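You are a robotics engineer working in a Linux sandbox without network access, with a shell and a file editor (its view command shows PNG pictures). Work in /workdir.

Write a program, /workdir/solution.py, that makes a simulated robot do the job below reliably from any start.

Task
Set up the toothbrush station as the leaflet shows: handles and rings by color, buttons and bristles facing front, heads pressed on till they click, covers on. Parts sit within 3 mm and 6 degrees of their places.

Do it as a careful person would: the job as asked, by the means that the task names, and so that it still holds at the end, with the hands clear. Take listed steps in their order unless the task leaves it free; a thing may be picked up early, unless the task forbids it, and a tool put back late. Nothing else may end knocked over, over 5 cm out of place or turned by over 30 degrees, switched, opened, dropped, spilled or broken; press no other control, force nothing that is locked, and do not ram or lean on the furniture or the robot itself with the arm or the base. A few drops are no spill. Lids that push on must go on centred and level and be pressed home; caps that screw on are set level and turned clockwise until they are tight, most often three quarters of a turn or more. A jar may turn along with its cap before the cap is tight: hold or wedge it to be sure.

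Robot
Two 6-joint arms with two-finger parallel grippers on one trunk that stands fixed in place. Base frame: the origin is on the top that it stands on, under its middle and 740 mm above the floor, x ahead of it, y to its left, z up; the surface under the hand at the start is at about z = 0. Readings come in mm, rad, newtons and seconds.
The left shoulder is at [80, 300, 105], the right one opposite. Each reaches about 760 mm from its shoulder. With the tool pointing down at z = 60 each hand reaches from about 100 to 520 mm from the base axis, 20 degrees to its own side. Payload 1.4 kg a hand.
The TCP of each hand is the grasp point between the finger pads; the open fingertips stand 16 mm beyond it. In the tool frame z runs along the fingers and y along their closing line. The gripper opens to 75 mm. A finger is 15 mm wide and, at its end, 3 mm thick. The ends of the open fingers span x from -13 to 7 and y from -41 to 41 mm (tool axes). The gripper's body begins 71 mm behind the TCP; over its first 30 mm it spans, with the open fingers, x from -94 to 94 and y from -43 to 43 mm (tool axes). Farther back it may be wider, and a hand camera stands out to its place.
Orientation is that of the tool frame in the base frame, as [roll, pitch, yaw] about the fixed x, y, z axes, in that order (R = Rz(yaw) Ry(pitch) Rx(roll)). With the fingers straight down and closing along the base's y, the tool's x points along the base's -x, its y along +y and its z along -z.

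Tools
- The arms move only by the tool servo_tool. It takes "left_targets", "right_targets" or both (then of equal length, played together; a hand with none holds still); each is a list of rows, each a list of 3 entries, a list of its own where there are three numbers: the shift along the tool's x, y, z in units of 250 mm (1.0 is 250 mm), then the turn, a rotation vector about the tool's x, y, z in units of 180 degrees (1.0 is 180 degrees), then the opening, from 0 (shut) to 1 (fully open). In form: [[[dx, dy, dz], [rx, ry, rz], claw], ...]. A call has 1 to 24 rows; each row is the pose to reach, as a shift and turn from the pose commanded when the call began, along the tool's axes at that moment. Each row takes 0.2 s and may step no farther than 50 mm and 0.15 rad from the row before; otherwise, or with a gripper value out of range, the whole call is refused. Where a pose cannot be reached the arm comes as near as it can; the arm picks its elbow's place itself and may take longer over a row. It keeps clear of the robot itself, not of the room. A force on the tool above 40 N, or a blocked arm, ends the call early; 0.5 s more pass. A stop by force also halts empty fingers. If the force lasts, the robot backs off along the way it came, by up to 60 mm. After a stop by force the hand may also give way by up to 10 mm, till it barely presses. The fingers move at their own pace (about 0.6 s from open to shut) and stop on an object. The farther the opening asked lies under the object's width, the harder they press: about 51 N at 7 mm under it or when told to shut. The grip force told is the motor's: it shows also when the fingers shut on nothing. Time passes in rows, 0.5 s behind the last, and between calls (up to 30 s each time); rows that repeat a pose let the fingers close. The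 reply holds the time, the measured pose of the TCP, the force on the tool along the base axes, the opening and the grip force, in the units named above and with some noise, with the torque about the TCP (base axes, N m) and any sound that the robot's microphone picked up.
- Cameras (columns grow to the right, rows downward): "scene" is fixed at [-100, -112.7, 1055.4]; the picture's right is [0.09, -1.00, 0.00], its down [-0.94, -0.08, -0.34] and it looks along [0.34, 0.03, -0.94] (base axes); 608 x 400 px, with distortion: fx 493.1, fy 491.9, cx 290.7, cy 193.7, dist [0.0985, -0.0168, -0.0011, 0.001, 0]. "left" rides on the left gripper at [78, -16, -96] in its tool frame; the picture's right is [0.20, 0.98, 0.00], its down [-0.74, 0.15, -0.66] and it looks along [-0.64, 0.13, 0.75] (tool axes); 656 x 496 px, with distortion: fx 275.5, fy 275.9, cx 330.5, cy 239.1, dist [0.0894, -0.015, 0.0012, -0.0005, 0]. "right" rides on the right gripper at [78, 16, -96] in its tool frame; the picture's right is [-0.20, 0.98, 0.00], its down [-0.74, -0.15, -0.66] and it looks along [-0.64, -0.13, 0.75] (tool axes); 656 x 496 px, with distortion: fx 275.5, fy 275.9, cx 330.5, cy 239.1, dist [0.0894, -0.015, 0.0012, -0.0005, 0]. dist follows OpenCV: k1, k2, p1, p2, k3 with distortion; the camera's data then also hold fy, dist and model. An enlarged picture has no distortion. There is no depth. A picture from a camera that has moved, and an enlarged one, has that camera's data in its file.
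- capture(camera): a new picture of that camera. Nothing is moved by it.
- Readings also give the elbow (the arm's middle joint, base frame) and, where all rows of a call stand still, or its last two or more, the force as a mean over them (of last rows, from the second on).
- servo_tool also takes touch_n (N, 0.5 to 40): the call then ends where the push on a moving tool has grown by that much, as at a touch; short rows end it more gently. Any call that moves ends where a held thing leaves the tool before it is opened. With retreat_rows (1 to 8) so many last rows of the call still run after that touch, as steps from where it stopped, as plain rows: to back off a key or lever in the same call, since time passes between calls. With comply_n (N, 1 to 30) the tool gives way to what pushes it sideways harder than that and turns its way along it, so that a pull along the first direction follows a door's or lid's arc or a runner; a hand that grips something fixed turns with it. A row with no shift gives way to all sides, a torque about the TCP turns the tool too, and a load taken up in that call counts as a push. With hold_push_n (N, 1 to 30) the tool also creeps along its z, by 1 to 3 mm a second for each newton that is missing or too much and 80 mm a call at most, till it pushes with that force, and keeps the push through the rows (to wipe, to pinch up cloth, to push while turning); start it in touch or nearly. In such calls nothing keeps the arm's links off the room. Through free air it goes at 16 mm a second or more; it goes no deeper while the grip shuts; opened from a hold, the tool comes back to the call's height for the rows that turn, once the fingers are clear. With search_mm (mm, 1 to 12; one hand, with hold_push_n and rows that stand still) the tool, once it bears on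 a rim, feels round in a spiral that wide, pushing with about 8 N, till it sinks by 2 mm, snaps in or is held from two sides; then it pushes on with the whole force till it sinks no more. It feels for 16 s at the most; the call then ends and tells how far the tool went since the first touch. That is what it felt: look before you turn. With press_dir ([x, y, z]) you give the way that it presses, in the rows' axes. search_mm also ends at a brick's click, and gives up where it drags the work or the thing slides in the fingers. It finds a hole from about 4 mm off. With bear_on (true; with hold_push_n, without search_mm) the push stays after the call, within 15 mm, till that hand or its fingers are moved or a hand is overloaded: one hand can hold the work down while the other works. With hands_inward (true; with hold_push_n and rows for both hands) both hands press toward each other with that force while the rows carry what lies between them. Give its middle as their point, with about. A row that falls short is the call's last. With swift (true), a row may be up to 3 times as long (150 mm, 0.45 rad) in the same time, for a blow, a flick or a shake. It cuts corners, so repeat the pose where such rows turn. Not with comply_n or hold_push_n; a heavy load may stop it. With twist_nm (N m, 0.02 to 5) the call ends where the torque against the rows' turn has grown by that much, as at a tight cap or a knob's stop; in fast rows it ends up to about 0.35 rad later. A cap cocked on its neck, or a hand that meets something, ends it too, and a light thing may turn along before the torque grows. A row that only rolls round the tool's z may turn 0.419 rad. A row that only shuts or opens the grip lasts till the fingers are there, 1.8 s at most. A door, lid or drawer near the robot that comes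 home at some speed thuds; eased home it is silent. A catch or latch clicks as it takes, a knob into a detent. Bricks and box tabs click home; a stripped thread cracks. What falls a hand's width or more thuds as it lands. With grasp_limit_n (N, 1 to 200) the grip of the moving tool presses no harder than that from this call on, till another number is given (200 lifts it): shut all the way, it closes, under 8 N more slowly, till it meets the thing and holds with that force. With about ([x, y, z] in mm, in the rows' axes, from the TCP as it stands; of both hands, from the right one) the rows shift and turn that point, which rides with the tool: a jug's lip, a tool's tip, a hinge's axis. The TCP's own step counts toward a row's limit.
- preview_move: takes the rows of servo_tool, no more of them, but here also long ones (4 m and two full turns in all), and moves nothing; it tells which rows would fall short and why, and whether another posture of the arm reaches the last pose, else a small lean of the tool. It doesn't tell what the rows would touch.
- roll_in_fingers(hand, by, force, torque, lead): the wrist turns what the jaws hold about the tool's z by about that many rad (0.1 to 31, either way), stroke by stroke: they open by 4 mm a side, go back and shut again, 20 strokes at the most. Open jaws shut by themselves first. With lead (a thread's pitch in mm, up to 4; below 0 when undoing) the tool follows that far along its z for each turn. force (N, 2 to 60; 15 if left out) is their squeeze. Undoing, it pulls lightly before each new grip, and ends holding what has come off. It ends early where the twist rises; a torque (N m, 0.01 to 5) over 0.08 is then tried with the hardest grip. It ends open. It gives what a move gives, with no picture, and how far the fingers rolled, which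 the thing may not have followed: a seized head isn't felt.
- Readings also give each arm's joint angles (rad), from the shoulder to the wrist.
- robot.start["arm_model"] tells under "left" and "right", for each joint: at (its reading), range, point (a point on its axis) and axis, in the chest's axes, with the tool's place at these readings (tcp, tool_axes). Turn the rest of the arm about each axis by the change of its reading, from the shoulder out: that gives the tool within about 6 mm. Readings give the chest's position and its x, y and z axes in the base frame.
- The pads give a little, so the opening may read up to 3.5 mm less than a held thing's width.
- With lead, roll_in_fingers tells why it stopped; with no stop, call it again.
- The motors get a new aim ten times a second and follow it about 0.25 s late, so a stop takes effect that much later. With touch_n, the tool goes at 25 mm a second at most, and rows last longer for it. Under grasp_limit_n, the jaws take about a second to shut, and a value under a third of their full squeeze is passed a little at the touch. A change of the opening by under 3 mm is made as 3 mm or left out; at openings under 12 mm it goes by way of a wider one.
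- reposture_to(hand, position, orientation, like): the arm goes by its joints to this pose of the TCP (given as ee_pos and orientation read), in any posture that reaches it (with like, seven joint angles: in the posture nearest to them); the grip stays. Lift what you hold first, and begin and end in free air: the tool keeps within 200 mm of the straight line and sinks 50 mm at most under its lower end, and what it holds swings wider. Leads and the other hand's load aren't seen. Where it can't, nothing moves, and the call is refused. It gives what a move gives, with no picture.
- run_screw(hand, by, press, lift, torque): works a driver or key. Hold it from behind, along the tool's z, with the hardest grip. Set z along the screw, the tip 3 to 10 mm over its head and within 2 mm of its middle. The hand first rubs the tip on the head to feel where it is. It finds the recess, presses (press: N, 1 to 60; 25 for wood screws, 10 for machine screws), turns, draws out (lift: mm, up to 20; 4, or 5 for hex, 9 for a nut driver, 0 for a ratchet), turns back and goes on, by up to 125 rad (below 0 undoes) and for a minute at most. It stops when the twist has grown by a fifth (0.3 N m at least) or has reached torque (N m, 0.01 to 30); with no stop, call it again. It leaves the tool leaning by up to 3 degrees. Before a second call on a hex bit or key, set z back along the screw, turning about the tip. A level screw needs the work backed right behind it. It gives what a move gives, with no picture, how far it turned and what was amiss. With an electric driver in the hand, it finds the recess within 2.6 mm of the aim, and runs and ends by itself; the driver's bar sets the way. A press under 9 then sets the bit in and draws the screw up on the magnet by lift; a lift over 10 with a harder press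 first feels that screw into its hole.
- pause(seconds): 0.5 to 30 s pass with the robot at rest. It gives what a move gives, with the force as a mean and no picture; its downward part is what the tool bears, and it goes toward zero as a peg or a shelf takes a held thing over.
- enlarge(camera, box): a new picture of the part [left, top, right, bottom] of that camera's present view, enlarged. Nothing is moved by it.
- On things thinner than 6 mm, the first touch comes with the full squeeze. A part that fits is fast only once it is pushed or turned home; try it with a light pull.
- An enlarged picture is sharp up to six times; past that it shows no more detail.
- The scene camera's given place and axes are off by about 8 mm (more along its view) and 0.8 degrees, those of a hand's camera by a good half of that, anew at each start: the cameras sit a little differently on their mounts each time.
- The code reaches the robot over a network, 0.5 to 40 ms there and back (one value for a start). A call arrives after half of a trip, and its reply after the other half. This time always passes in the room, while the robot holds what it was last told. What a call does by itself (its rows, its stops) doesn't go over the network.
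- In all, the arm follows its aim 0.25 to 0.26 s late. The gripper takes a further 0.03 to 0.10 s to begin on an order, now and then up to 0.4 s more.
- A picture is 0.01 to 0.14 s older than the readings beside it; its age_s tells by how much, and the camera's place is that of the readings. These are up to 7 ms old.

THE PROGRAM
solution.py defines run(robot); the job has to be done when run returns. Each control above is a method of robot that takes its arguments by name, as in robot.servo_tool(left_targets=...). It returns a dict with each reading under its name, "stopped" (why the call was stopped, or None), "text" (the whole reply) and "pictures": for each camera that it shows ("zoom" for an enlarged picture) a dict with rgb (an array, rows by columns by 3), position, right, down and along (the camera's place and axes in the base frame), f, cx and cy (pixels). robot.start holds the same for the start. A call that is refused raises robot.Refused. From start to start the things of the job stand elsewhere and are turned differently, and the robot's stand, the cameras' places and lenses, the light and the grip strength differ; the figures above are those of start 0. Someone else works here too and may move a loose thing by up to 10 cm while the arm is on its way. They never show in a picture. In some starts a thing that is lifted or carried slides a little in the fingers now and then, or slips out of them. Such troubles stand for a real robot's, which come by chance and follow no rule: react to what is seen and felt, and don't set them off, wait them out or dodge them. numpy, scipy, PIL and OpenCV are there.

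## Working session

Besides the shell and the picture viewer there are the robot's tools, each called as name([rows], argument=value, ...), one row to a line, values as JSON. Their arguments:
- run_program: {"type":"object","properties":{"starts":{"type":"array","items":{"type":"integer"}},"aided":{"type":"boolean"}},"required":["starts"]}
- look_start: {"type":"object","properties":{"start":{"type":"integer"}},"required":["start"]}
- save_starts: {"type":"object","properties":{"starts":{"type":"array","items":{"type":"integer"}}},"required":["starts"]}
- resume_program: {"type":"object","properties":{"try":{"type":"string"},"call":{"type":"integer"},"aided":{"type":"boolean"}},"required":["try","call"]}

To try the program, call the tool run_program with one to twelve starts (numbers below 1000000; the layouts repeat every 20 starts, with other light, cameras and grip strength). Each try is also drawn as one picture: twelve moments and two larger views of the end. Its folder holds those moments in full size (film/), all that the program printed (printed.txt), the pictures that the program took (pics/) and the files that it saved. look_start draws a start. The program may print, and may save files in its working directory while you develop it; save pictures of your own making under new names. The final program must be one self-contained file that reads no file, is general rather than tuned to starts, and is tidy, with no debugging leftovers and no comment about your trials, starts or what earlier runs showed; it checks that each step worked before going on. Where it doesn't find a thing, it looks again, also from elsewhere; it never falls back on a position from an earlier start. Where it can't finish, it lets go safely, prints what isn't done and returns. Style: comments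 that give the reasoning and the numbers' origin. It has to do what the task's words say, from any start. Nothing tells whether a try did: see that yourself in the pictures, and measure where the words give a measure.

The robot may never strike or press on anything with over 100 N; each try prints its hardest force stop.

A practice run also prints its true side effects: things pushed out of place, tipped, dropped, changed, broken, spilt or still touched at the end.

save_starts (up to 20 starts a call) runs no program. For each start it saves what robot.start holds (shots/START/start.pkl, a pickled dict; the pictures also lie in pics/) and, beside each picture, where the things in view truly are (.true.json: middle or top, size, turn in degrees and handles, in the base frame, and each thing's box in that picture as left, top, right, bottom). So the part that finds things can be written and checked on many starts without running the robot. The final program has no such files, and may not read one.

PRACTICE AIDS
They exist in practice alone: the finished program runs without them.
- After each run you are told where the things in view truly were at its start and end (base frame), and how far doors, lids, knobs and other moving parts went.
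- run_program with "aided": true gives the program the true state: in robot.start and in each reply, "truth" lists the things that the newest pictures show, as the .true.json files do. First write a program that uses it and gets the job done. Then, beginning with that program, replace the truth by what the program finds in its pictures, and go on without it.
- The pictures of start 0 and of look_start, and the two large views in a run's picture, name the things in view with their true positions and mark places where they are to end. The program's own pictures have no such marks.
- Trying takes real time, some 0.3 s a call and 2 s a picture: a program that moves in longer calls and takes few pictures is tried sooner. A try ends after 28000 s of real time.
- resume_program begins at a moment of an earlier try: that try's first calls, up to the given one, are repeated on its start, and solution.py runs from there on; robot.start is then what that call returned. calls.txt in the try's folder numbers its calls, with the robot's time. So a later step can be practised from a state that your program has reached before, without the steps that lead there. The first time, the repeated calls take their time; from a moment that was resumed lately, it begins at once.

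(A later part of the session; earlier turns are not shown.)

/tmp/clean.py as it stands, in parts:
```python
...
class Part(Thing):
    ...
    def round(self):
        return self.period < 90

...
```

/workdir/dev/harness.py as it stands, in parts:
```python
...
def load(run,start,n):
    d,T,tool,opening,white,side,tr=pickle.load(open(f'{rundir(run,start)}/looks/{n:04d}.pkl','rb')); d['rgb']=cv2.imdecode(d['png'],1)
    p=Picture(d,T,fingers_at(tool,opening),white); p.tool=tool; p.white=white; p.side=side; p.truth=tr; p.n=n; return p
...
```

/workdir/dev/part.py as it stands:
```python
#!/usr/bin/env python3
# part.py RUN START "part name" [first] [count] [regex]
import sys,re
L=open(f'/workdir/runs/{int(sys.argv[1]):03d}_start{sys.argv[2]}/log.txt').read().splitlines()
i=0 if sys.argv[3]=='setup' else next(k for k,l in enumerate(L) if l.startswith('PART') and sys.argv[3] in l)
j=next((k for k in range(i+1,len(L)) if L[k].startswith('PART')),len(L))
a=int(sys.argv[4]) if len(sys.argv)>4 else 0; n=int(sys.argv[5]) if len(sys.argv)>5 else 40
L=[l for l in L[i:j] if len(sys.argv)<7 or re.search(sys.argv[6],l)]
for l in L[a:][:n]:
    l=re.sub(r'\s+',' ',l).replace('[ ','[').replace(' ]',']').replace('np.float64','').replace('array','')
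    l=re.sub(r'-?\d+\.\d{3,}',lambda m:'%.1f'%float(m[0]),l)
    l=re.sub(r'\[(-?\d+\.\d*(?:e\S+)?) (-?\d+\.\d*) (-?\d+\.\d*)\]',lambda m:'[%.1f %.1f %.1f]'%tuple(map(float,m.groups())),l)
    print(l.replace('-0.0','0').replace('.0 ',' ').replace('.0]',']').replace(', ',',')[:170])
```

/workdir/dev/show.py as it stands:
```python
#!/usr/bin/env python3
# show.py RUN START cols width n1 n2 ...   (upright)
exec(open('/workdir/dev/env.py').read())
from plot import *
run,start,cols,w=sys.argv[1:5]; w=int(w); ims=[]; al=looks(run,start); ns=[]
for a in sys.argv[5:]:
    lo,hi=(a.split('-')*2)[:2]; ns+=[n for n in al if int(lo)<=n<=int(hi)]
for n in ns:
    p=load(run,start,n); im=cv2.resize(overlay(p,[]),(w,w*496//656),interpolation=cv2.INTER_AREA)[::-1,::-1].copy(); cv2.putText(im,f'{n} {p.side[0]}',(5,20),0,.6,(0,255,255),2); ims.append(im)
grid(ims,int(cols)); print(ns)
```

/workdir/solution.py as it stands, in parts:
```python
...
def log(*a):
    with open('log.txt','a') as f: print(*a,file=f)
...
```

View /workdir/runs/042_start127/film.png

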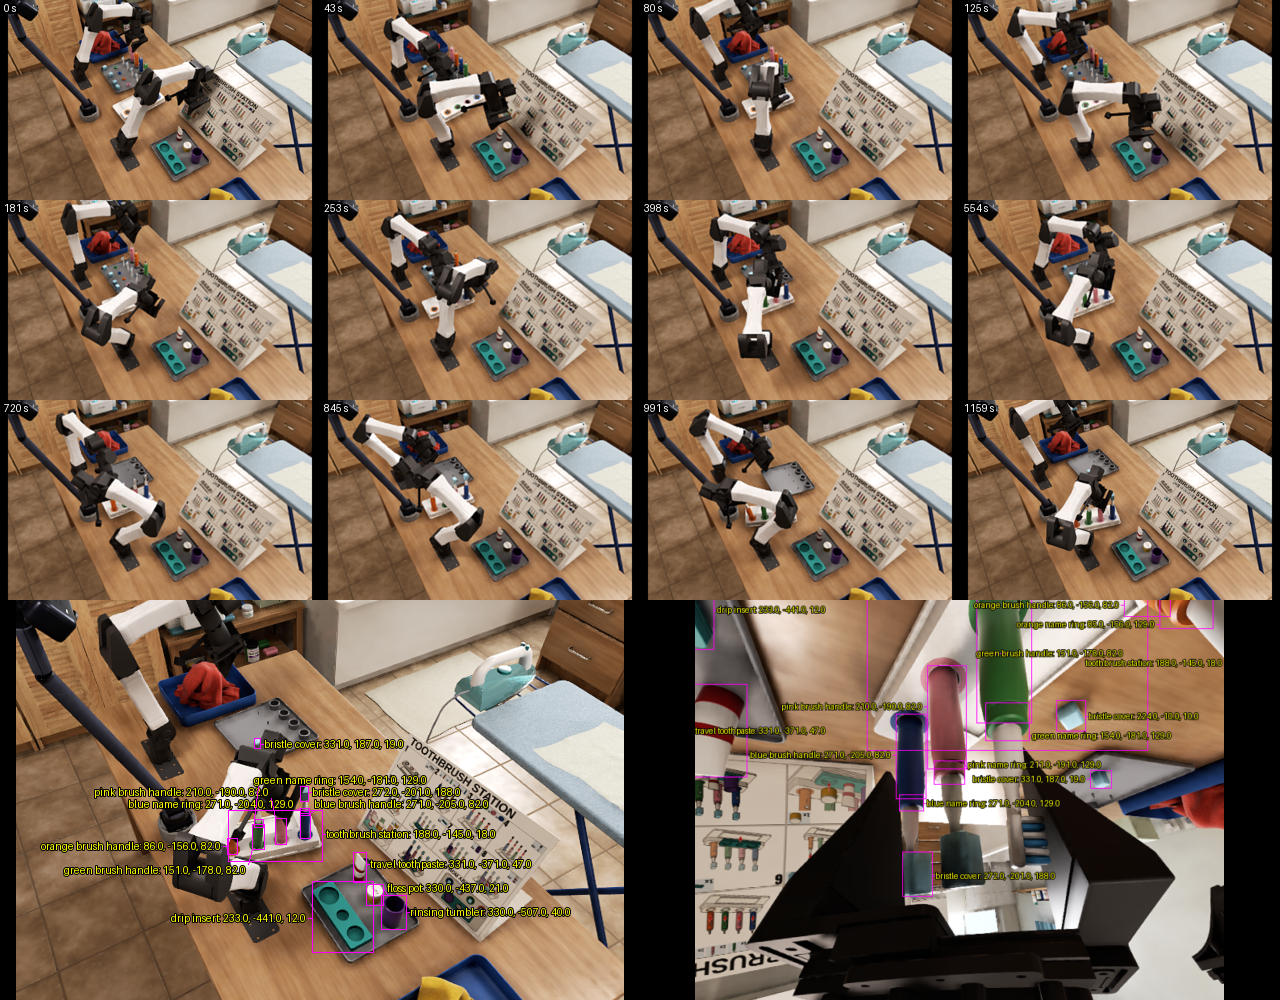

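```bash
cd /workdir; cat > dev/tr.py <<'EOF'
# tr.py RUN START name [from] [to]: changes of a thing's true pose over the looks
import sys,glob,pickle
d=glob.glob(f'/workdir/runs/{int(sys.argv[1]):03d}_start{sys.argv[2]}')[0]; last=None; ln=0
a=int(sys.argv[4]) if len(sys.argv)>4 else 0; b=int(sys.argv[5]) if len(sys.argv)>5 else 1e9
for f in sorted(glob.glob(d+'/looks/*.pkl')):
    n=int(f[-8:-4])
    if not a<=n<=b: continue
    r=pickle.load(open(f,'rb'))
    cur=sorted((*t['centre'],t['yaw'],t['tilt']) for t in r[-1] or [] if sys.argv[3] in t['name'])
    if cur and cur!=last: print(n,r[-2],'(prev seen',ln,')',*[tuple(int(v) for v in c) for c in cur]); last=cur
    if cur: ln=n
EOF
python3 dev/tr.py 42 127 station 100; python3 dev/part.py 042 127 "cover of the green" 0 70 | cut -c1-200; sed -n '765,826p' runs/042_start127/calls.txt | cut -c1-150
```

```text
100 left (prev seen 0 ) (220, -22, 18, 178, 0)
791 left (prev seen 789 ) (222, -98, 18, 158, 0)
802 left (prev seen 792 ) (222, -108, 18, 154, 0)
824 right (prev seen 821 ) (269, -119, 18, 158, 0)
830 right (prev seen 828 ) (191, -111, 18, 157, 0)
833 right (prev seen 831 ) (195, -127, 18, 164, 0)
835 right (prev seen 833 ) (196, -139, 18, 169, 0)
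841 right (prev seen 839 ) (190, -145, 18, 165, 0)
854 left (prev seen 844 ) (189, -145, 18, 165, 0)
869 right (prev seen 867 ) (188, -145, 18, 165, 0)
PART cover of the green brush
 plan 3.12 ((90.0),(30.0)) ((-90.8),(30.1))
 round 2 of 2 [-3.2 -2.7 3] [-0.1 0 0.1] [] 0.6 731
 examine cover of the green brush [220.6 220.6 3.5] -87.6 0.1 moved [0.1 0.3 -0.2] [0 0 -0.3] 0.96 False 732
 examine cover of the green brush [220.1 220.8 3.6] -87.7 0.2 moved [-0.5 0.1 0.1] [-0.1 0 0] 0.99 False 735
 gripped 18.9 [-0.9 0 0.3] ((2.3),(30.2)) 38
 examine cover of the green brush [221.4 220.6 47.8] -87.2 1.1 moved [0.1 0.5 -0.1] [0 -0.5 0.6] 0.95 False 740
 post ((1.9),([76.55,-118.09,307.6]),((68.6),(56.0)))
 round 3 of 6 [-6.9 -1.4 1.6] [-0.1 -0.6 0.5] [] 0 742
 watch [0.9 -1 1.3] 0.9 743
 round 4 of 6 [-1.7 1.7 0.3] [0.2 0.4 -0.3] [] 0 745
 examine cover of the green brush [186.6 -52 220] 178.2 1 moved [0.1 0.6 0] [0.9 0.1 -0.5] 1 False 746
 measure [2.6 -3.5 47.6] [-1.4 -0.1 -1.7] moved [-0.1 0 0] [0.6 0.8 0.3] [-0.3 0.4 0.6] [0 0 0] [[1.0,0.95],[0.79,0.88]] 747
 measure [-0.2 0.5 27.4] [-0.4 -0.1 0] moved [0 0 0.1] [0.2 -0.1 -0.6] [-0.1 0.5 0.3] [0 0 0] [[0.98,1],[0.83,0.83]] 753
 measure [0.1 -0.4 30.7] [0.1 0.2 0.1] moved [0 0 0] [0 0.1 0.3] [-0.1 0.1 0.4] [0 0 0] [[0.99,0.97],[0.84,0.81]] 758
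 thread 26.5 0 0 [1.5 18.1] [0.1 -0.6 0]
 press 6 [-0.3 -0.5 -0.2] [0.5 -1.2 7.3] 18.9 False
 measure [0.5 -0.1 1] [-0.2 0.9 0.5] moved [0.2 -0.1 -1.5] [0.5 -1.4 -0.9] [0.3 0.8 0.9] [0 0 0] [[0.92,0.92],[0.88,0.77]] 764
 askew 1.0
 measure [-0.4 0.7 0.6] [-0.1 0.4 0.8] moved [-0.2 -0.4 -0.4] [-0.4 0.6 0.2] [0.2 -0.6 0] [0 0 0] [[1.0,0.98],[0.75,0.86]] 769
DONE cover of the green brush None
 TRUTH [('station',220,-22,18,178,0),('cover',188,-56,188,179,0),('handle',187,-58,82,177,0),('ring',187,-58,129,-180,0)]
CHECKPOINT p14 call 770 clock None {'servo_tool': (419,1855),'capture': (68,139),'enlarge': (283,524)} cpu 136
765 866.4 s enlarge
766 867.6 s servo_tool
767 868.5 s servo_tool
768 870.6 s servo_tool
769 870.7 s enlarge
770 870.7 s enlarge
771 875.9 s servo_tool
772 878.1 s servo_tool
773 883.9 s servo_tool
774 892.8 s servo_tool
775 893.5 s servo_tool
776 893.5 s capture
777 893.6 s enlarge
778 900.6 s servo_tool
779 900.6 s capture
780 900.7 s enlarge
781 901.8 s servo_tool
782 904.0 s servo_tool
783 904.0 s enlarge
784 905.4 s servo_tool
785 906.8 s servo_tool
786 908.1 s servo_tool
787 913.6 s servo_tool
788 915.3 s servo_tool
789 915.4 s enlarge
790 917.8 s servo_tool
791 917.8 s capture
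792 917.8 s enlarge
793 919.6 s servo_tool
794 920.9 s servo_tool
795 923.3 s servo_tool
796 925.6 s servo_tool
797 926.5 s servo_tool
798 927.4 s servo_tool
799 929.6 s servo_tool
800 930.5 s servo_tool
801 932.9 s servo_tool
802 932.9 s capture
803 933.0 s enlarge
804 934.2 s servo_tool
805 935.7 s servo_tool
806 937.0 s servo_tool
807 939.1 s servo_tool
808 939.1 s enlarge
809 940.8 s servo_tool
810 942.1 s servo_tool
811 943.4 s servo_tool
812 949.0 s servo_tool
813 950.7 s servo_tool
814 950.7 s enlarge
815 957.9 s servo_tool
816 958.7 s servo_tool
817 960.1 s servo_tool
818 960.1 s capture
819 961.4 s enlarge
820 965.3 s servo_tool
821 965.3 s capture
822 968.9 s servo_tool
823 972.5 s servo_tool
824 972.6 s capture
825 977.8 s servo_tool
826 977.8 s capture
```

```bash
cd /workdir; cat src/g_bench.py src/e_space.py
```

```text
# ----------------------------------------------------------------------------------------------
# The bench: both arms, what is known of the things, and the moves that all steps share
# ----------------------------------------------------------------------------------------------
PARKS = {"left": hand_pose([280, 320, 230], 0, 20), "right": hand_pose([270, -370, 190], -20, 15)}
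SUNDRIES_GROUND = np.array([285.0, -470.0, 0.0])  # the right half of the table, within the right arm's reach


class Bench:
    lenient = False  # set after failures: a part may be hard to make out in this light, or hemmed in

    def __init__(self, robot):
        self.left, self.right = self.arms = [Arm(robot, side) for side in ("left", "right")]
        self.sightings, self.last_drag = [], 0  # the number of sightings before the station was last dragged
        self.station, self.tray = Thing(STATION, None), Thing(TRAY, None)
        self.handles = [Handle(colour, self.station) for colour in COLOURS]
        self.rings = [Ring(handle) for handle in self.handles]
        self.heads = [Head(handle) for handle in self.handles]
        self.covers = [Cover(head) for head in self.heads]
        insert = Insert(self.station)
        self.sundries = [insert, Tumbler(insert), Paste(insert), Floss(insert)]
        self.steps = [self.handles, self.rings, self.heads, self.covers] + [[part] for part in self.sundries]
        self.parts = sum(self.steps, [])  # in the leaflet's order
        # Zones stand in for things until they have been found, and for the leaflet's easel.
        self.zones = {
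            "trunk": Thing([Piece(lathe((0, 100), (45, 100), count=12)), Piece(lathe((0, 50), (900, 50), count=12))],
                           np.eye(4)),
            "leaflet": zone((400, 600), (-750, -140), 300, 0.58),
            "leaflet's end": zone((445, 600), (-140, -100), 300, 0.58),
            "brushes": zone((330, 430), (-20, 420), 146),
            "sundries": zone((190, 370), (-660, -290), 92),
            "station": zone((120, 440), (-350, 400), 72),
        }

    @property
    def things(self):
        """What has been found."""
        return [thing for thing in [self.station, self.tray] + self.parts if thing.pose is not None]

    @property
    def standard(self):
        """The support with which a part counts as recognised."""
        return 0.52 if self.lenient else 0.62

    def stack(self, part):
        """The seated parts of the brush to which a part belongs, or of the insert."""
        def root(member):
            return member if member.carrier is self.station else root(member.carrier)
        return [other for other in self.parts if other.seated and other is not part and root(other) is root(part)]

    def touching(self, part):
        """A part and the things that the fingers come too near for a clearance check when they seat it."""
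        return [part] + ([part.carrier] if part in self.sundries else self.stack(part))

    def other(self, arm):
        return self.right if arm is self.left else self.left

    def nearer(self, point):
        """The arm that serves a place: the row of brushes parts their grounds."""
        return self.right if point[1] < carry(self.station.pose, ROW_MIDDLE)[1] - 20 else self.left

    def on_tray(self, point):
        if self.tray.pose is None:
            return False
        x, y, _ = carry(inverse(self.tray.pose), point)
        return abs(x) < 123 and -211 < y < 35

    def home_of(self, part):
        """The middle of the ground on which to begin looking for a part that hasn't been seen yet."""
        return SUNDRIES_GROUND if part in self.sundries else carry(self.tray.pose, [0, -100, 0])

    def make_way(self, arm):
        """Parks the other arm if it is on this arm's ground."""
        other = self.other(arm)
        if self.nearer(other.tool[:3, 3] - 30 * heading(-90 if arm is self.right else 90)) is arm:
            self.park(other)

    def space(self, arm, ignoring=(), extra=(), alone=False):
        """The arm's surroundings, the other arm among them unless that is yet to make way."""
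        other = self.other(arm)
        things = self.things + list(self.zones.values()) + list(extra)
        things.append(Thing([Piece(lathe((0, 100), (140, 100), count=12))], pose(other.chain.base)))
        if not alone:
            tool, joints, _ = other.links(other.q)
            things += fingers_at(tool, other.opening) + [Thing(PALM + [CAMERAS[other.side]], tool)]
            things.append(Thing([beam(joints[i], joints[i + 1], 42) for i in range(1, 5)], np.eye(4)))
        load = None if arm.load is None or arm.load in ignoring else Thing(arm.load.pieces, arm.hold)
        things = [thing for thing in things if thing not in [arm.load, *ignoring]]
        return Space(arm, things, load, 1.2 if self.lenient else 4.0)

    def travel(self, arm, goal, opening=None, yielding=False):
        """Takes the hand to a pose on a clear way. The other arm yields if it is in that way."""
        def way(least):
            space = self.space(arm)
            return space.route(q, arm.opening) if space.clearance(q, arm.opening) > least else None

        arm.correction = np.eye(4)
        q, mark = self.space(arm).comfortable(goal)
        if mark < -1:
            raise Blocked("the %s arm can't reach %s" % (arm.side, goal[:3, 3].round()))
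        # The fingers travel at the narrower of their two openings.
        if opening is not None and opening < arm.opening - 3:
            arm.grip(opening)
        # A goal is planned to be clear, but for the millimetres by which the things have been measured anew.
        least = max(-6, min(5, self.space(arm, alone=True).clearance(q, arm.opening) - 1))
        route = way(least)
        if route is None and not yielding:
            self.park(self.other(arm), yielding=True)
            route = way(least)
        if route is None:
            raise Blocked("the %s arm finds no clear way" % arm.side)
        stopped = arm.run_through(route)
        if stopped:
            raise Blocked("the %s arm was stopped on its way: %s" % (arm.side, stopped))
        if opening is not None and opening > arm.opening + 3:
            arm.grip(opening)

    def park(self, arm, yielding=False):
        if gap(arm.tool, PARKS[arm.side])[0] > 20:
            self.travel(arm, PARKS[arm.side], yielding=yielding)

    def radial(self, arm, point):
        offset = point - arm.chain.base
        return np.degrees(np.arctan2(offset[1], offset[0]))

    def view(self, arm, point, distance, azimuth=None, tilt=20):
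        """Points the open hand at a point from about that distance and attitude; False if it can't."""
        azimuth = self.radial(arm, point) if azimuth is None else azimuth
        space, options = self.space(arm), []
        for turn, lean, more in itertools.product((0, -15, 15, -35, 35, -65, 65), (0, 8, -8, 16, -16, 25, -25),
                                                  (0, -25, 30, 70, -50)):
            T = hand_pose(point, azimuth + turn, tilt + lean) @ pose([10, 0, -distance - more])
            options.append((abs(turn) / 50 + abs(lean) / 25 + abs(more) / 60 + 2 * space.shouldered(T, point), [T]))
        choice = space.best(options, 75, least=12)
        if choice:
            with contextlib.suppress(Blocked):
                self.travel(arm, choice.poses[0], 75)
                return True
        return False

    # ------------------------------------------------------------------------------------------
    @property
    def tied(self):
        """Whether both arms have seen the station at one place. Only that tells how their shoulders are turned."""
        return bool(set.intersection(*({seen.place for seen in self.sightings if seen.arm is arm} for arm in self.arms)))

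    def sight_station(self, arm, picture):
        """Looks for the station in a picture and adds it to the calibration. True if it was there."""
        where = find_station(picture, [Thing(part.pieces, inverse(self.station.pose) @ part.pose)
                                       for part in self.handles + self.sundries if part.seated])
        if where is None:
            return False
        # Before it is calibrated an arm may misplace the station by 25 mm, later by a third of that.
        tolerance = 10 if sum(seen.arm is arm for seen in self.sightings) >= 4 else 25
        ends, since_drag = [SOCKETS["blue"], SOCKETS["orange"]], self.sightings[self.last_drag:]
        new = Sighting(arm, inverse(picture.pose) @ where, len(self.sightings))
        # Found where this arm saw it last, it has stood still in between, whatever the other arm made of it.
        for seen in [seen for seen in since_drag if seen.arm is arm][-1:] + since_drag[-1:] * self.tied:
            if max(map(apart, carry(where, ends), carry(seen.pose, ends))) < tolerance:
                for later in since_drag[since_drag.index(seen):] + [new]:
                    later.place = seen.place
                break
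        self.sightings.append(new)
        where = fit_offsets(self.arms, self.sightings)
        for part in self.parts:
            if part.seated:
                part.pose = where @ inverse(self.station.pose) @ part.pose
        self.station.pose = where
        log('  sight',arm.side,[seen.place for seen in self.sightings],where[:3,3],np.degrees(arm.offsets))
        return True

    def calibrate(self, arm, attitudes):
        """Views the station with these (distance, azimuth from the shoulder's, tilt) in turn."""
        seen = 0
        for distance, turn, tilt in attitudes:
            middle = carry(self.station.pose, ROW_MIDDLE)
            if self.view(arm, middle, distance, self.radial(arm, middle) + turn, tilt):
                seen += self.sight_station(arm, arm.look())
        return seen

    def wake(self, arm, places):
        """Raises the hand, finds its camera's mount and colour cast, and looks for the station."""
        start = arm.tool
        inward = unit((arm.chain.base - start[:3, 3]) * [1, 1, 0])
        # The left fingers start beside the handles, so up comes first; the right ones, near the leaflet.
        arm.move(hand_pose(start[:3, 3] + 75 * UP + (30 if arm is self.right else 0) * inward, 0, 18), step=20)
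        pictures = [Picture(arm.robot.start["pictures"][arm.side], None)]
        for place in places:
            if self.view(arm, np.array([*place, BAR_TOP]), 170, tilt=15):
                pictures.append(arm.look())
                fit_mount(arm, pictures)
                pictures[-1].pose = arm.tool @ arm.mount
                where = find_station(pictures[-1])
                if where is not None:
                    cast = cast_of(pictures[-1], where)
                    arm.white = arm.white if cast is None else cast
                    return self.sight_station(arm, pictures[-1])
        return False

    def locate_station(self, arm):
        """Finds the station anew, starting where it was last seen."""
        middle = carry(self.station.pose, ROW_MIDDLE)
        for shift, turn in (((0, 0), 0), ((0, 0), 30), ((0, -80), -25), ((70, 30), 0), ((-70, 30), 0)):
            point = middle + [*shift, 0]
            if self.view(arm, point, 150, self.radial(arm, point) + turn) and self.sight_station(arm, arm.look()):
                return
        raise Trouble("the station can't be found")


# ----------------------------------------------------------------------------------------------
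# Keeping clear
# ----------------------------------------------------------------------------------------------
def skin(pieces, spacing=13.0):
    """Points spread over the surfaces of convex pieces."""
    points = []
    for piece in pieces:
        if piece.planes is not None:
            for a, b, c in piece.corners[ConvexHull(piece.corners).simplices]:
                n = int(max(np.linalg.norm(edge) for edge in (b - a, c - a, c - b)) / spacing) + 1
                points += [a + (i * (b - a) + j * (c - a)) / n for i in range(n + 1) for j in range(n + 1 - i)]
    # One point to a cell, the outermost.
    points = np.array(points)
    points = points[np.argsort(-np.linalg.norm(points - points.mean(0), axis=1))]
    return points[np.unique(np.floor(points / spacing), axis=0, return_index=True)[1]]


FINGER_SKIN = {side: np.vstack([skin(FINGERS[side][:1], 6), skin(FINGERS[side][1:])]) for side in (-1, 1)}
PALM_SKIN = {side: np.vstack([skin(PALM, 18), skin([CAMERAS[side]])]) for side in CAMERAS}


def off_axis(points, height):
    """How far points are from the z axis between 0 and a height."""
    return np.linalg.norm(points - np.clip(points, 0, [0, 0, height]), axis=-1)


def beam(a, b, radius):
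    """A piece that wraps a link from a to b."""
    ball = radius * np.vstack([np.eye(3), -np.eye(3), 0.58 * (2 * slab((1, 1), (-0.5, 0.5))[::4])]) * 1.1
    return Piece(np.vstack([a + ball, b + ball]))


Choice = collections.namedtuple("Choice", "mark poses note")


class Space:
    """Measures how far an arm, with what it holds, stays from a set of things."""
    ENOUGH = 25.0  # mm: more than this isn't told apart

    def __init__(self, arm, things, held, leeway):
        """held is a thing whose pose is given in the tool's frame, or None. Grips keep leeway mm clear."""
        self.arm, self.leeway = arm, leeway
        self.solids = [(inverse(thing.pose), piece) for thing in things for piece in thing.pieces
                       if piece.planes is not None]
        self.middles = np.array([carry(inverse(back), piece.middle) for back, piece in self.solids])
        self.radii = np.array([piece.radius for _, piece in self.solids])
        self.load = np.zeros((0, 3)) if held is None else carry(held.pose, skin(held.pieces, 9))

    def gaps_to(self, points, radius=0.0):
        """The least gap between balls round the points and each of the solids."""
        gaps = np.full(len(self.solids), self.ENOUGH)
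        near = np.linalg.norm(points[:, None] - self.middles, axis=2) < self.radii + self.ENOUGH + radius
        for i in np.flatnonzero(near.any(0)):
            back, piece = self.solids[i]
            depth = carry(back, points[near[:, i]]) @ piece.planes[:, :3].T + piece.planes[:, 3]
            gaps[i] = min(self.ENOUGH, depth.max(1).min() - radius)
        return gaps

    def gap_to(self, points):
        return self.gaps_to(points).min()

    def gaps(self, q, opening):
        """The gaps (mm) at these motor angles: to each solid, to the robot itself and to the table."""
        tool, joints, _ = self.arm.links(q)
        # A hand that is wide open to look mustn't straddle a brush: a third finger fills the gap.
        local = np.vstack([FINGER_SKIN[side] + [0, side * opening / 2, 0] for side in (-1, 1)]
                          + [FINGER_SKIN[1]] * int(opening > 72) + [PALM_SKIN[self.arm.side]])
        points = carry(tool, np.vstack([local, self.load]))
        links = np.vstack([np.linspace(joints[1], joints[2], 7)[2:-1], np.linspace(joints[2], joints[3], 6), joints[4:]])
        camera = carry(tool, CAMERAS[self.arm.side].middle)
        return np.r_[np.minimum(self.gaps_to(points), self.gaps_to(links, 42)), self.own_gap(q) + 4, camera[2] - 36,
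                     points[:, 2].min() + 12]

    def clearance(self, q, opening):
        return self.gaps(q, opening).min()

    def own_gap(self, q):
        """How far the hand stays from where the robot stops it to spare its own shoulder, upper arm and foot plate.

        The limits are fitted to what preview_move tells, and widened by up to the 8 mm that commands lead."""
        chain = self.arm.chain
        tool, joints, axes = chain.links(q)
        camera, palm = carry(tool, [CAMERAS[self.arm.side].middle, [-36, 0, -39]]) - chain.base
        upper = unit(joints[2] - joints[1])
        by_upper = np.array([upper, axes[1], np.cross(axes[1], upper)]) @ (camera + chain.base - joints[1])
        return min(off_axis(camera, 95) - 83, off_axis(palm, 110) - 140,
                   np.linalg.norm(by_upper - np.clip(by_upper, [0, -40, 0], [264, 40, 0])) - 48,
                   np.linalg.norm(camera - np.clip(camera, [-25, -100, 0], [45, 100, 35])) - 41)

    def sight_line(self, T, point):
        return np.linspace(point, carry(T, self.arm.mount[:3, 3]), 14)[1:]

    def shouldered(self, T, point):
        """From 0 to 1: how nearly the arm's shoulder, 56 mm in radius, hides a point from the camera at a pose."""
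        return np.clip((80 - off_axis(self.sight_line(T, point) - self.arm.chain.base, 120).min()) / 24, 0, 1)

    def blindness(self, T, point):
        """From 0 to 1.5: how much the things or the shoulder hide a point from the camera at a pose."""
        return np.clip(1 - self.gap_to(self.sight_line(T, point)) / 10, 1.5 * self.shouldered(T, point) ** 2, 1.5)

    def comfortable(self, T):
        """Motor angles for T, and a mark from 0 (at a limit) to 1; negative if it is out of reach."""
        q, margin = self.arm.joints_for(T)
        # Commands lead by 0.03 rad, and with the elbow 0.5 rad from straight only 16 mm of reach are left.
        return q, min(1.0, (margin - 0.05) / 0.15, (q[2] - 0.5) / 0.4)

    def best(self, options, opening, least):
        """Of (cost, poses) or (cost, poses, note) options, the one whose poses are the easiest to reach
        and the clearest, or None if none keeps least mm clear."""
        winner, top = None, -np.inf
        for cost, poses, *note in sorted(options, key=lambda option: option[0]):
            if 2 - cost <= top:
                break
            comfort, clear = 1.0, 18.0
            for T in poses:
                q, mark = self.comfortable(T)
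                comfort = min(comfort, mark)
                clear = min(clear, self.clearance(q, opening)) if mark > 0 else 0
                if clear < least or comfort + clear / 18 - cost <= top:
                    break
            else:
                top = comfort + clear / 18 - cost
                winner = Choice(top, poses, note[0] if note else None)
        return winner

    def ways_out(self, q):
        """Motor angles with the hand higher than at q, leaning or drawn in where it has to be."""
        T = self.arm.links(q)[0]
        azimuth, tilt = attitude_of(T)
        inward = unit((self.arm.chain.base - T[:3, 3]) * [1, 1, 0])
        ways = []
        for lift in (45, 100, 160, 220):
            for pull, lean in ((0, 0), (0, 12), (40, 0), (40, 12), (80, 12), (80, 25), (130, 25), (-40, 25), (-60, 40)):
                point = T[:3, 3] + lift * UP + pull * inward
                q, mark = self.comfortable(hand_pose(point, azimuth, min(tilt + lean, 50)))
                if mark > 0 and point[2] < 340 and self.own_gap(q) > 0:
                    ways.append(q)
                    break
        return ways

    def hubs(self):
        """Motor angles with the hand high over the table, all round the arm's front."""
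        poses = [hand_pose(self.arm.chain.base + reach * heading(azimuth) + height * UP, azimuth, tilt)
                 for azimuth in range(-60, 91, 25)
                 for reach, height, tilt in ((240, 210, 12), (300, 300, 45), (420, 260, 36))]
        return [q for q, mark in map(self.comfortable, poses) if mark > 0]

    def scattered(self, q, count):
        """Motor angles at random round q, to get out of a corner that no simple lift leaves."""
        trials = q + np.random.default_rng(0).normal(size=(8 * count, 6)) * [0.3, 0.2, 0.25, 0.25, 0.3, 0.3]
        low, high = self.arm.chain.limits.T
        return trials[((trials > low + 0.05) & (trials < high - 0.05)).all(1) & (trials[:, 2] > 0.5)]

    def route(self, goal, opening):
        """Waypoints from where the arm stands to the motor angles goal, on straight lines in joint space, or None.

        It is the shortest way that keeps 15 mm clear, or else 9 or 4. From a thing that is nearer than
        that at one of its ends, it draws away by 25 mm for each rad."""
        ends, known = [self.arm.q, goal], {}

        def clear(q, wanted):
            for each in ends + [q]:
                if each.tobytes() not in known:
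                    known[each.tobytes()] = self.gaps(each, opening)
            least = np.minimum(*(known[end.tobytes()] - 2 + 25 * np.abs(q - end).max() for end in ends))
            return (known[q.tobytes()] >= np.minimum(wanted, least)).all()

        def open_way(a, b, wanted):
            line = np.linspace(a, b, int(np.abs(b - a).max() / 0.035) + 2)
            return all(clear(q, wanted) for q in [*line[4::8], *line[2::4], *line])

        stops = self.ways_out(self.arm.q) + self.ways_out(goal) + self.hubs()
        for wanted, extra in ((15, 0), (9, 0), (9, 20), (4, 30)):
            nodes = ends + [q for q in stops if clear(q, wanted)]
            for end in ends:
                nodes += itertools.islice((q for q in self.scattered(end, extra) if clear(q, wanted)), extra)
            nodes = np.array(nodes)
            lengths = np.abs(nodes[:, None] - nodes) @ [1, 1, 1, 1, 0.3, 0.3] + 0.05
            for _ in range(600):
                before, way = dijkstra(lengths, indices=1, return_predecessors=True)[1], [0]
                if before[0] < 0:
                    break
                while way[-1] != 1:
                    way.append(before[way[-1]])
                legs = [sorted(leg) for leg in zip(way, way[1:])]
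                # The legs at the ends are the likeliest to be blocked.
                blocked = next((leg for leg in sorted(legs) if not open_way(*nodes[leg], wanted)), None)
                if blocked is None:
                    return list(nodes[way])
                lengths[blocked, blocked[::-1]] = np.inf
        return None
```

```bash
cd /workdir; python3 dev/show.py 042 127 3 520 776 779 791 792 802 818; ls runs/042_start127 runs/042_start127/film; python3 - <<'EOF'
import pickle,glob,numpy as np
np.set_printoptions(precision=1,suppress=True)
for n in (776,779,783,789,791,802,808,814):
    r=pickle.load(open(f'/workdir/runs/042_start127/looks/{n:04d}.pkl','rb'))
    print(n,r[-2],r[2][:3,3],r[2][:3,2].round(2),[(t['name'][:14],t['centre'],t['yaw'],t['tilt']) for t in r[-1] if 'cover' in t['name'] or 'station' in t['name']])
EOF
```

```text
[776, 779, 791, 792, 802, 818]
runs/042_start127:
calls.txt
film
film.png
log.txt
looks
p0.ckpt
p1.ckpt
p10.ckpt
p11.ckpt
p12.ckpt
p13.ckpt
p14.ckpt
p15f.ckpt
p2.ckpt
p3.ckpt
p4.ckpt
p5.ckpt
p6.ckpt
p7.ckpt
p8.ckpt
p9.ckpt
pics
printed.txt
setup.ckpt
solution.py

runs/042_start127/film:
00_0s.png
01_43s.png
02_80s.png
03_125s.png
04_181s.png
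05_253s.png
06_398s.png
07_554s.png
08_720s.png
09_845s.png
10_991s.png
11_1159s.png
776 left [212.7 297.5  76.4] [-0.1  0.4 -0.9] [('toothbrush sta', [220.0, -22.0, 18.0], 178.0, 0), ('bristle cover', [221.0, 298.0, 19.0], 97.0, 0), ('bristle cover', [188.0, -56.0, 188.0], 179.0, 0), ('bristle cover', [314.0, -60.0, 188.0], -3.0, 0)]
779 left [213.8 301.8  70.2] [ 0.  0. -1.] [('toothbrush sta', [220.0, -22.0, 18.0], 178.0, 0), ('bristle cover', [221.0, 298.0, 19.0], 97.0, 0), ('bristle cover', [188.0, -56.0, 188.0], 179.0, 0), ('bristle cover', [314.0, -60.0, 188.0], -3.0, 0)]
783 left [213.8 301.9  39.8] [ 0.  0. -1.] [('toothbrush sta', [220.0, -22.0, 18.0], 178.0, 0), ('bristle cover', [221.0, 298.0, 19.0], 97.0, 0), ('bristle cover', [188.0, -56.0, 188.0], 179.0, 0), ('bristle cover', [314.0, -60.0, 188.0], -3.0, 0)]
789 left [212.8 302.8  67.3] [ 0.  0. -1.] [('toothbrush sta', [220.0, -22.0, 18.0], 178.0, 0), ('bristle cover', [220.0, 298.0, 61.0], 98.0, 9), ('bristle cover', [188.0, -56.0, 188.0], 179.0, 0), ('bristle cover', [314.0, -60.0, 188.0], -3.0, 0)]
791 left [307.2 190.3  73.5] [ 0.1  0.1 -1. ] [('toothbrush sta', [222.0, -98.0, 18.0], 158.0, 0), ('bristle cover', [310.0, 187.0, 69.0], 87.0, 9), ('bristle cover', [180.0, -118.0, 188.0], 159.0, 0), ('bristle cover', [297.0, -166.0, 188.0], -23.0, 0)]
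802 left [306.4 172.5  81.2] [ 0.6 -0.  -0.8] [('toothbrush sta', [222.0, -108.0, 18.0], 154.0, 0), ('bristle cover', [314.0, 176.0, 19.0], 88.0, 0), ('bristle cover', [178.0, -126.0, 188.0], 155.0, 0), ('bristle cover', [291.0, -182.0, 188.0], -27.0, 0)]
808 left [305.7 177.4  45.3] [ 0.6  0.  -0.8] [('toothbrush sta', [222.0, -108.0, 18.0], 154.0, 0), ('bristle cover', [314.0, 176.0, 19.0], 88.0, 0), ('bristle cover', [178.0, -126.0, 188.0], 155.0, 0), ('bristle cover', [291.0, -182.0, 188.0], -27.0, 0)]
814 left [299.  188.   60.4] [ 0.5 -0.  -0.9] [('toothbrush sta', [222.0, -108.0, 18.0], 154.0, 0), ('bristle cover', [305.0, 183.0, 52.0], 87.0, 3), ('bristle cover', [178.0, -126.0, 188.0], 155.0, 0), ('bristle cover', [291.0, -182.0, 188.0], -27.0, 0)]
```

View /workdir/v/a.png

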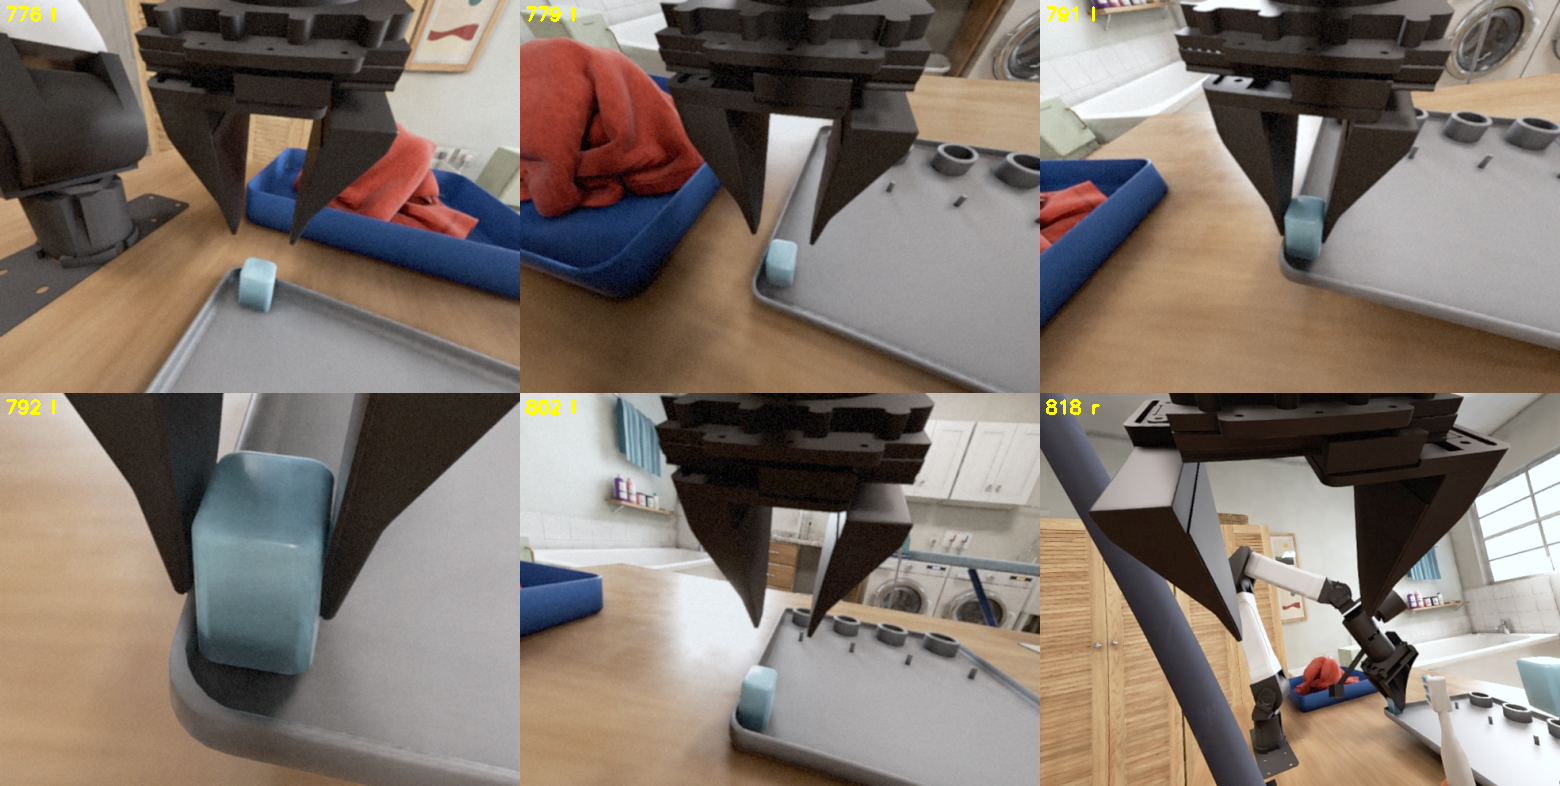

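```bash
cd /workdir; python3 - <<'EOF'
import glob,re,collections,numpy as np
D=collections.defaultdict(list)
for d in sorted(glob.glob('/workdir/runs/03[79]_*')+glob.glob('/workdir/runs/04[12]_*')):
    try: L=open(d+'/log.txt')
    except: continue
    cur='setup'
    for l in L:
        if l.startswith('PART'): cur=[k for k in ('head','cover','handle','ring','insert','tumbler','paste','floss') if k in l][0]
        if l.startswith('  gripped'): D[cur].append(float(l.split()[1]))
for k,v in D.items(): print(k,len(v),sorted(collections.Counter(v).items()))
EOF
grep -n "TRAY" src/c_shapes.py; sed -n '/^TRAY/,/^$/p' src/c_shapes.py; grep -n "FINGERS\b" -A8 src/c_shapes.py | head -40; cat src/g_find.py
```

```text
41:TRAY_FLOOR = 4.0
42:COLLARS = [np.array([x, 0.0, TRAY_FLOOR]) for x in (-90, -30, 30, 90)]
43:TRAY = [Piece(lathe((0, 35), (24, 35), at=collar, count=12)) for collar in COLLARS]
44:TRAY += [Piece(lathe((0, 6), (17, 6), at=(collar[0], -64), count=6)) for collar in COLLARS]  # the heads' pegs
45:TRAY += [Piece(slab(size, (0, 16), at=at)) for size, at in (((250, 5), (0, 35)), ((250, 5), (0, -211)),
TRAY_FLOOR = 4.0
COLLARS = [np.array([x, 0.0, TRAY_FLOOR]) for x in (-90, -30, 30, 90)]
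TRAY = [Piece(lathe((0, 35), (24, 35), at=collar, count=12)) for collar in COLLARS]
TRAY += [Piece(lathe((0, 6), (17, 6), at=(collar[0], -64), count=6)) for collar in COLLARS]  # the heads' pegs
TRAY += [Piece(slab(size, (0, 16), at=at)) for size, at in (((250, 5), (0, 35)), ((250, 5), (0, -211)),
                                                            ((5, 250), (-123, -88)), ((5, 250), (123, -88)))]

23:FINGERS = {side: [Piece(finger_section(16, -5, 2.6, side) + finger_section(-10, -24, 7.0, side), "black"),
24-                  Piece(finger_section(-10, -24, 7.0, side) + finger_section(-66, -88, 28, side))]
25-           for side in (-1, 1)}
26-
27-
28-def fingers_at(tool, opening):
29:    return [Thing(FINGERS[side], tool @ pose([0, side * opening / 2, 0])) for side in (-1, 1)]
30-
31-
32-# The rest of the hand: the fingers' rail, the motor, and the camera on its stalk.
33-PALM = [Piece(slab((112, 104), (-112, -68), at=(-44, 0))), Piece(lathe((-200, 76), (-112, 76), at=(-44, 0), count=12)),
34-        Piece(slab((70, 50), (-135, -105), at=(40, 0)))]
35-CAMERAS = {side: Piece(slab((36, 36), (-18, 18)) @ rot([0, 0.7, 0]) + [94, y, -106])
36-           for side, y in (("left", -19), ("right", 19))}
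37-FINGERTIP = np.array([7.0, 0.0, 16.0])  # the corner that is lowest when the hand leans forward


# ----------------------------------------------------------------------------------------------
# Finding parts
# ----------------------------------------------------------------------------------------------
def extent(pieces, where, margin=0.0):
    corners = np.vstack([piece.corners for piece in pieces])
    low, high = corners.min(0) - margin, corners.max(0) + margin
    return carry(where, cube((low + high) / 2, (high - low) / 2))


def narrowing(doubt):
    """The reaches of a fit's rounds for a thing that may be doubt mm off."""
    return [reach for reach in (12, 9, 6, 4) if reach <= 1.3 * doubt] + [2.5, 1.5, 0.8, 0.6]


def blob_middle(part, where):
    return carry(where, np.mean(part.blob.heights) * UP + part.blob.ahead * FRONT)


def find_front(picture, part, where, others, freedom):
    """A fit can lay a part's outline well and yet miss the marks on its front. The part is then tried in
    all turns, each time with a new freedom(thing). Returns the best pose."""
    def rating(seen):
        marks = picture.support(seen, others, [part.mark])[0]
        return marks + picture.support(seen, others)[0], marks, seen.pose

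    best = rating(Thing(part.pieces, where))
    # 12 degrees are under 3 mm at the marks, which the first reach spans.
    for turn in sorted(range(-180, 180, 12), key=abs):
        if best[1] > 0.82:
            break
        seen = Thing(part.pieces, where @ upright((0, 0, 0), turn))
        if (seen.pose[:3, :3] @ FRONT) @ unit((picture.eye - where[:3, 3]) * [1, 1, 0]) > 0.25:
            spin = Freedom(seen, 0.01, (0.01, 0.01, 8), axes=where[:3, :3])
            fit([(picture, seen)], [freedom(seen), spin], (2.5, 1.5, 1.5, 0.8, 0.6), others)
            rival = rating(seen)
            best = rival if rival[0] > best[0] + 0.1 and rival[1] > 0.55 else best
    return best[2]


def leaning(picture, part, guess, others):
    """Fits a part that may have come to lean on something. Returns a support and the pose.

    So free a fit has to be clearly better than an upright one, so its support is marked down."""
    seen = Thing(part.pieces, shifted(guess, 5 * UP))
    for _ in range(2):
        fit([(picture, seen)], [Freedom(seen, 15, 12, blob_middle(part, seen.pose))], narrowing(12), others)
    share, count = picture.support(seen, others, sheen=False)
    return share / part.plain * (count > 35 and lean_of(seen.pose) < 40) - 0.2, seen.pose


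def identify(picture, part, poses, known):
    """Fits a part from each of the poses in turn. Returns the best support and pose."""
    def freedom(thing):
        return Freedom(thing, (8, 8, 3), (1.5, 1.5, 15), blob_middle(part, thing.pose))

    def rating(where):
        share, count = picture.support(Thing(part.pieces, where), known, sheen=False)
        return share / part.plain * (count > 35 and lean_of(where) < 8)

    share, where = 0.0, poses[0]
    for i, guess in enumerate(poses):
        seen = Thing(part.pieces, guess)
        fit([(picture, seen)], [freedom(seen)], narrowing(part.blob.diameter / 2.6), known)
        share, where = max((share, where), (rating(seen.pose), seen.pose), key=first)
        if share > 0.9 or (i > 1 and share < 0.25):
            break
    if part.mark and share > 0.4:
        where = find_front(picture, part, where, known, freedom)
        share = rating(where)
    if part.dropped and share < 0.8:
        share, where = max((share, where), *(leaning(picture, part, guess, known) for guess in poses[:2]), key=first)
    return share, standing(where)


def look_round(bench, arm, middle, but=()):
    """Takes a wide picture and lays it on the known things round a point.

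    That corrects the arm in this posture, and brings the tray and the loose parts in view up to date."""
    picture, known = arm.look(), [thing for thing in bench.things if thing not in but]
    near = [thing for thing in known if thing is not arm.load and apart(thing.pose[:3, 3], middle) < 220
            and picture.support(thing, known)[1] > 25]
    loose = [part for part in bench.parts if part in known and not part.seated and part is not arm.load]
    on_tray = [part for part in loose if part.pose[2, 3] < 10 and bench.on_tray(part.pose[:3, 3])]
    rigid = [picture] + picture.hand + [arm.load] * (arm.load is not None)
    begun, trials = poses_of(rigid + known), []
    # An arm can be farther off than the first reach: if most things are missed, the fit is begun from round about.
    for shift in [np.zeros(3)] + [13 * heading(azimuth) for azimuth in range(0, 360, 60) if len(near) > 2]:
        put_back(begun)
        camera = Freedom(rigid, 7, 0.7, middle)
        camera.move(np.r_[shift, 0, 0, 0])
        own = {part: Freedom(part, (2, 2, 1), (0.5, 0.5, 2)) for part in loose if part in near}
        # Only the station tells whether it is the tray or the camera that isn't where it was thought to be.
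        tray = [Freedom([bench.tray] + on_tray, (3, 3, 0.5), (0.01, 0.01, 0.7), middle)] if (
            arm is bench.left and on_tray and bench.station in near) else []
        fit([(picture, thing) for thing in near], [camera, *tray, *own.values()], (11, 8, 5, 3, 2, 1), known)
        sure = [thing for thing in near if picture.support(thing, known)[0] > 0.6]
        log('  round',len(sure),'of',len(near),camera.moved[:3],np.degrees(camera.moved[3:]),[f.moved[:3] for f in tray],round(max([np.linalg.norm(f.moved[:3]) for p,f in own.items() if p in sure],default=0),1),picture.n)
        unfounded = [own[part] for part in own if part not in sure]
        unfounded += tray * (bench.station not in sure or len(set(sure) & set(on_tray)) < 2) + [camera] * (not sure)
        for freedom in unfounded:
            freedom.move(-freedom.moved)
        trials.append((2 * len(sure) >= len(near), poses_of(rigid + known)))
        if trials[-1][0]:
            break
    put_back(max(trials, key=first)[1])
    arm.correct(picture)
    return picture


def scan(bench, arm, wanted, around, reach, picture=None):
    """Looks for parts from where the arm stands: patches of their paint in a wide picture, each then
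    checked in an enlarged one. Returns the parts that weren't found."""
    picture, missing, tried = picture or look_round(bench, arm, around, wanted), list(wanted), set()
    for part in wanted:
        known = [thing for thing in bench.things if thing not in missing]
        others = [thing for thing in known if isinstance(thing, Part)]

        def vacant(point):
            return all(apart(other.pose[:3, 3], point) > 15 for other in others)

        def unexplained(poses):
            middle = blob_middle(part, poses[0])
            return ((type(part), part.paint, *middle) not in tried and vacant(middle)
                    and not picture.hidden(middle[None], others)[0])

        for poses in itertools.islice(filter(unexplained, part.guesses(picture, around, reach)), 4):
            tried.add((type(part), part.paint, *blob_middle(part, poses[0])))
            close = arm.look(extent(part.pieces, poses[0], 14))
            share, where = identify(close, part, poses, known)
            log('  scan',part.name,poses[0][:2,3],round(share,2),where is not None and (where[:3,3],round(yaw_of(where))),close.n)
            if share > bench.standard and vacant(where[:3, 3]):
                part.pose, part.lost = where, False
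                missing.remove(part)
                break
    return missing


def search(bench, part):
    """Finds a part anew: from over the place where it was last seen, then from round about."""
    last = part.pose[:3, 3] * [1, 1, 0] if part.pose is not None else bench.home_of(part)
    arm = bench.nearer(last)
    bench.make_way(arm)
    ahead = unit(last - arm.chain.base)
    for forth, aside, turn in ((25, 0, 0), (25, -70, -25), (25, 70, 25), (110, 0, 0), (-60, 0, 35), (25, 0, -60),
                               (25, 0, 60)):
        point = last + forth * ahead + aside * np.cross(UP, ahead) + 20 * UP
        if bench.view(arm, point, 110 + part.height / 2, bench.radial(arm, point) + turn, 18):
            if not scan(bench, arm, [part], last, 170):
                return check_neighbours(bench, arm, part)
    raise Lost("the %s can't be found" % part.name)


def examine(bench, arm, part, doubt):
    """Refines the pose of a part that is within doubt mm of where it is thought to be, or that has slid
    down in the fingers. Returns its support."""
    def freedom(thing):
        return in_fingers(arm, thing, doubt) if held else Freedom(thing, (doubt, doubt, 2), (0.8, 0.8, 1.5 * doubt))

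    def rating(where):
        return picture.support(Thing(part.pieces, where), others)[0] / part.plain

    held, others = arm.load is part, [thing for thing in bench.things if thing is not part]
    drops = [-drop * UP for drop in np.arange(0, min(46, part.height - part.tips[1]) if held else 1, 5)]
    picture = arm.look(np.vstack([extent(part.pieces, shifted(part.pose, drop), doubt + 2) for drop in drops]))
    share, where = 0.0, part.pose
    # A fit can settle on the wrong edges, so a poor one is begun again from elsewhere.
    starts = [(drop, doubt) for drop in drops] + [(rise * UP, 0) for rise in (0, 2, -2)]
    for shift, reach in starts + [(0.8 * doubt * heading(azimuth), doubt) for azimuth in range(0, 360, 60)]:
        seen = Thing(part.pieces, shifted(part.pose, shift))
        fit([(picture, seen)], [freedom(seen)], narrowing(reach), others)
        share, where = max((share, where), (rating(seen.pose), seen.pose), key=first)
        if share > 0.85:
            break
    # Between shut fingers the marks lie in the dark.
    if part.mark and share > 0.4 and not held:
        where = find_front(picture, part, where, others, freedom)
        share = rating(where)
    if part.dropped and share < 0.8 and not held:
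        share, where = max((share, where), leaning(picture, part, part.pose, others), key=first)
    log('  examine',part.name,where[:3,3],round(yaw_of(where),1),round(lean_of(where),1),'moved',where[:3,3]-part.pose[:3,3],np.degrees(rotvec(where[:3,:3]@part.pose[:3,:3].T)),round(share,2),shift.any(),picture.n)
    if share > 0.45:
        part.pose = where
        if held:
            arm.hold = inverse(arm.tool) @ part.pose
    return share


def in_fingers(arm, thing, doubt):
    """How a held thing can move: hardly along the closing line, and it turns most easily round that."""
    return Freedom(thing, (doubt, 0.3 + doubt / 5, doubt), (doubt / 2, doubt, doubt / 2),
                   arm.tool[:3, 3], arm.tool[:3, :3])


def check_neighbours(bench, arm, part):
    """Finds again the loose parts near a part that are no longer where they were."""
    picture, gone = look_round(bench, arm, part.pose[:3, 3]), []
    for other in bench.parts:
        if other is part or other.seated or other.pose is None or gap(other.pose, part.pose)[0] > 200:
            continue
        middle, half = blob_middle(other, other.pose), other.blob.diameter / 2
        points = np.vstack([cube(middle, half + 3), middle])
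        rest = [thing for thing in bench.parts if thing is not other and thing.pose is not None]
        if picture.shows(picture.project(points), 10).all() and not picture.hidden(points, rest).any():
            # Allowing for the arm's errors, some of its paint has to show within 10 mm.
            probes = middle + np.array(list(itertools.product((-10, -5, 0, 5, 10), repeat=3)))
            if np.nanmean(picture.painted(picture.project(probes), other.paint)) < 0.03:
                gone.append(other)
    if gone:
        log('  gone',[other.name for other in gone],picture.n)
        for other in scan(bench, arm, gone, part.pose[:3, 3], 200, picture=picture):
            other.lost = TrueTraceback (most recent call last):
  File "<stdin>", line 8, in <module>
IndexError: list index out of range
```

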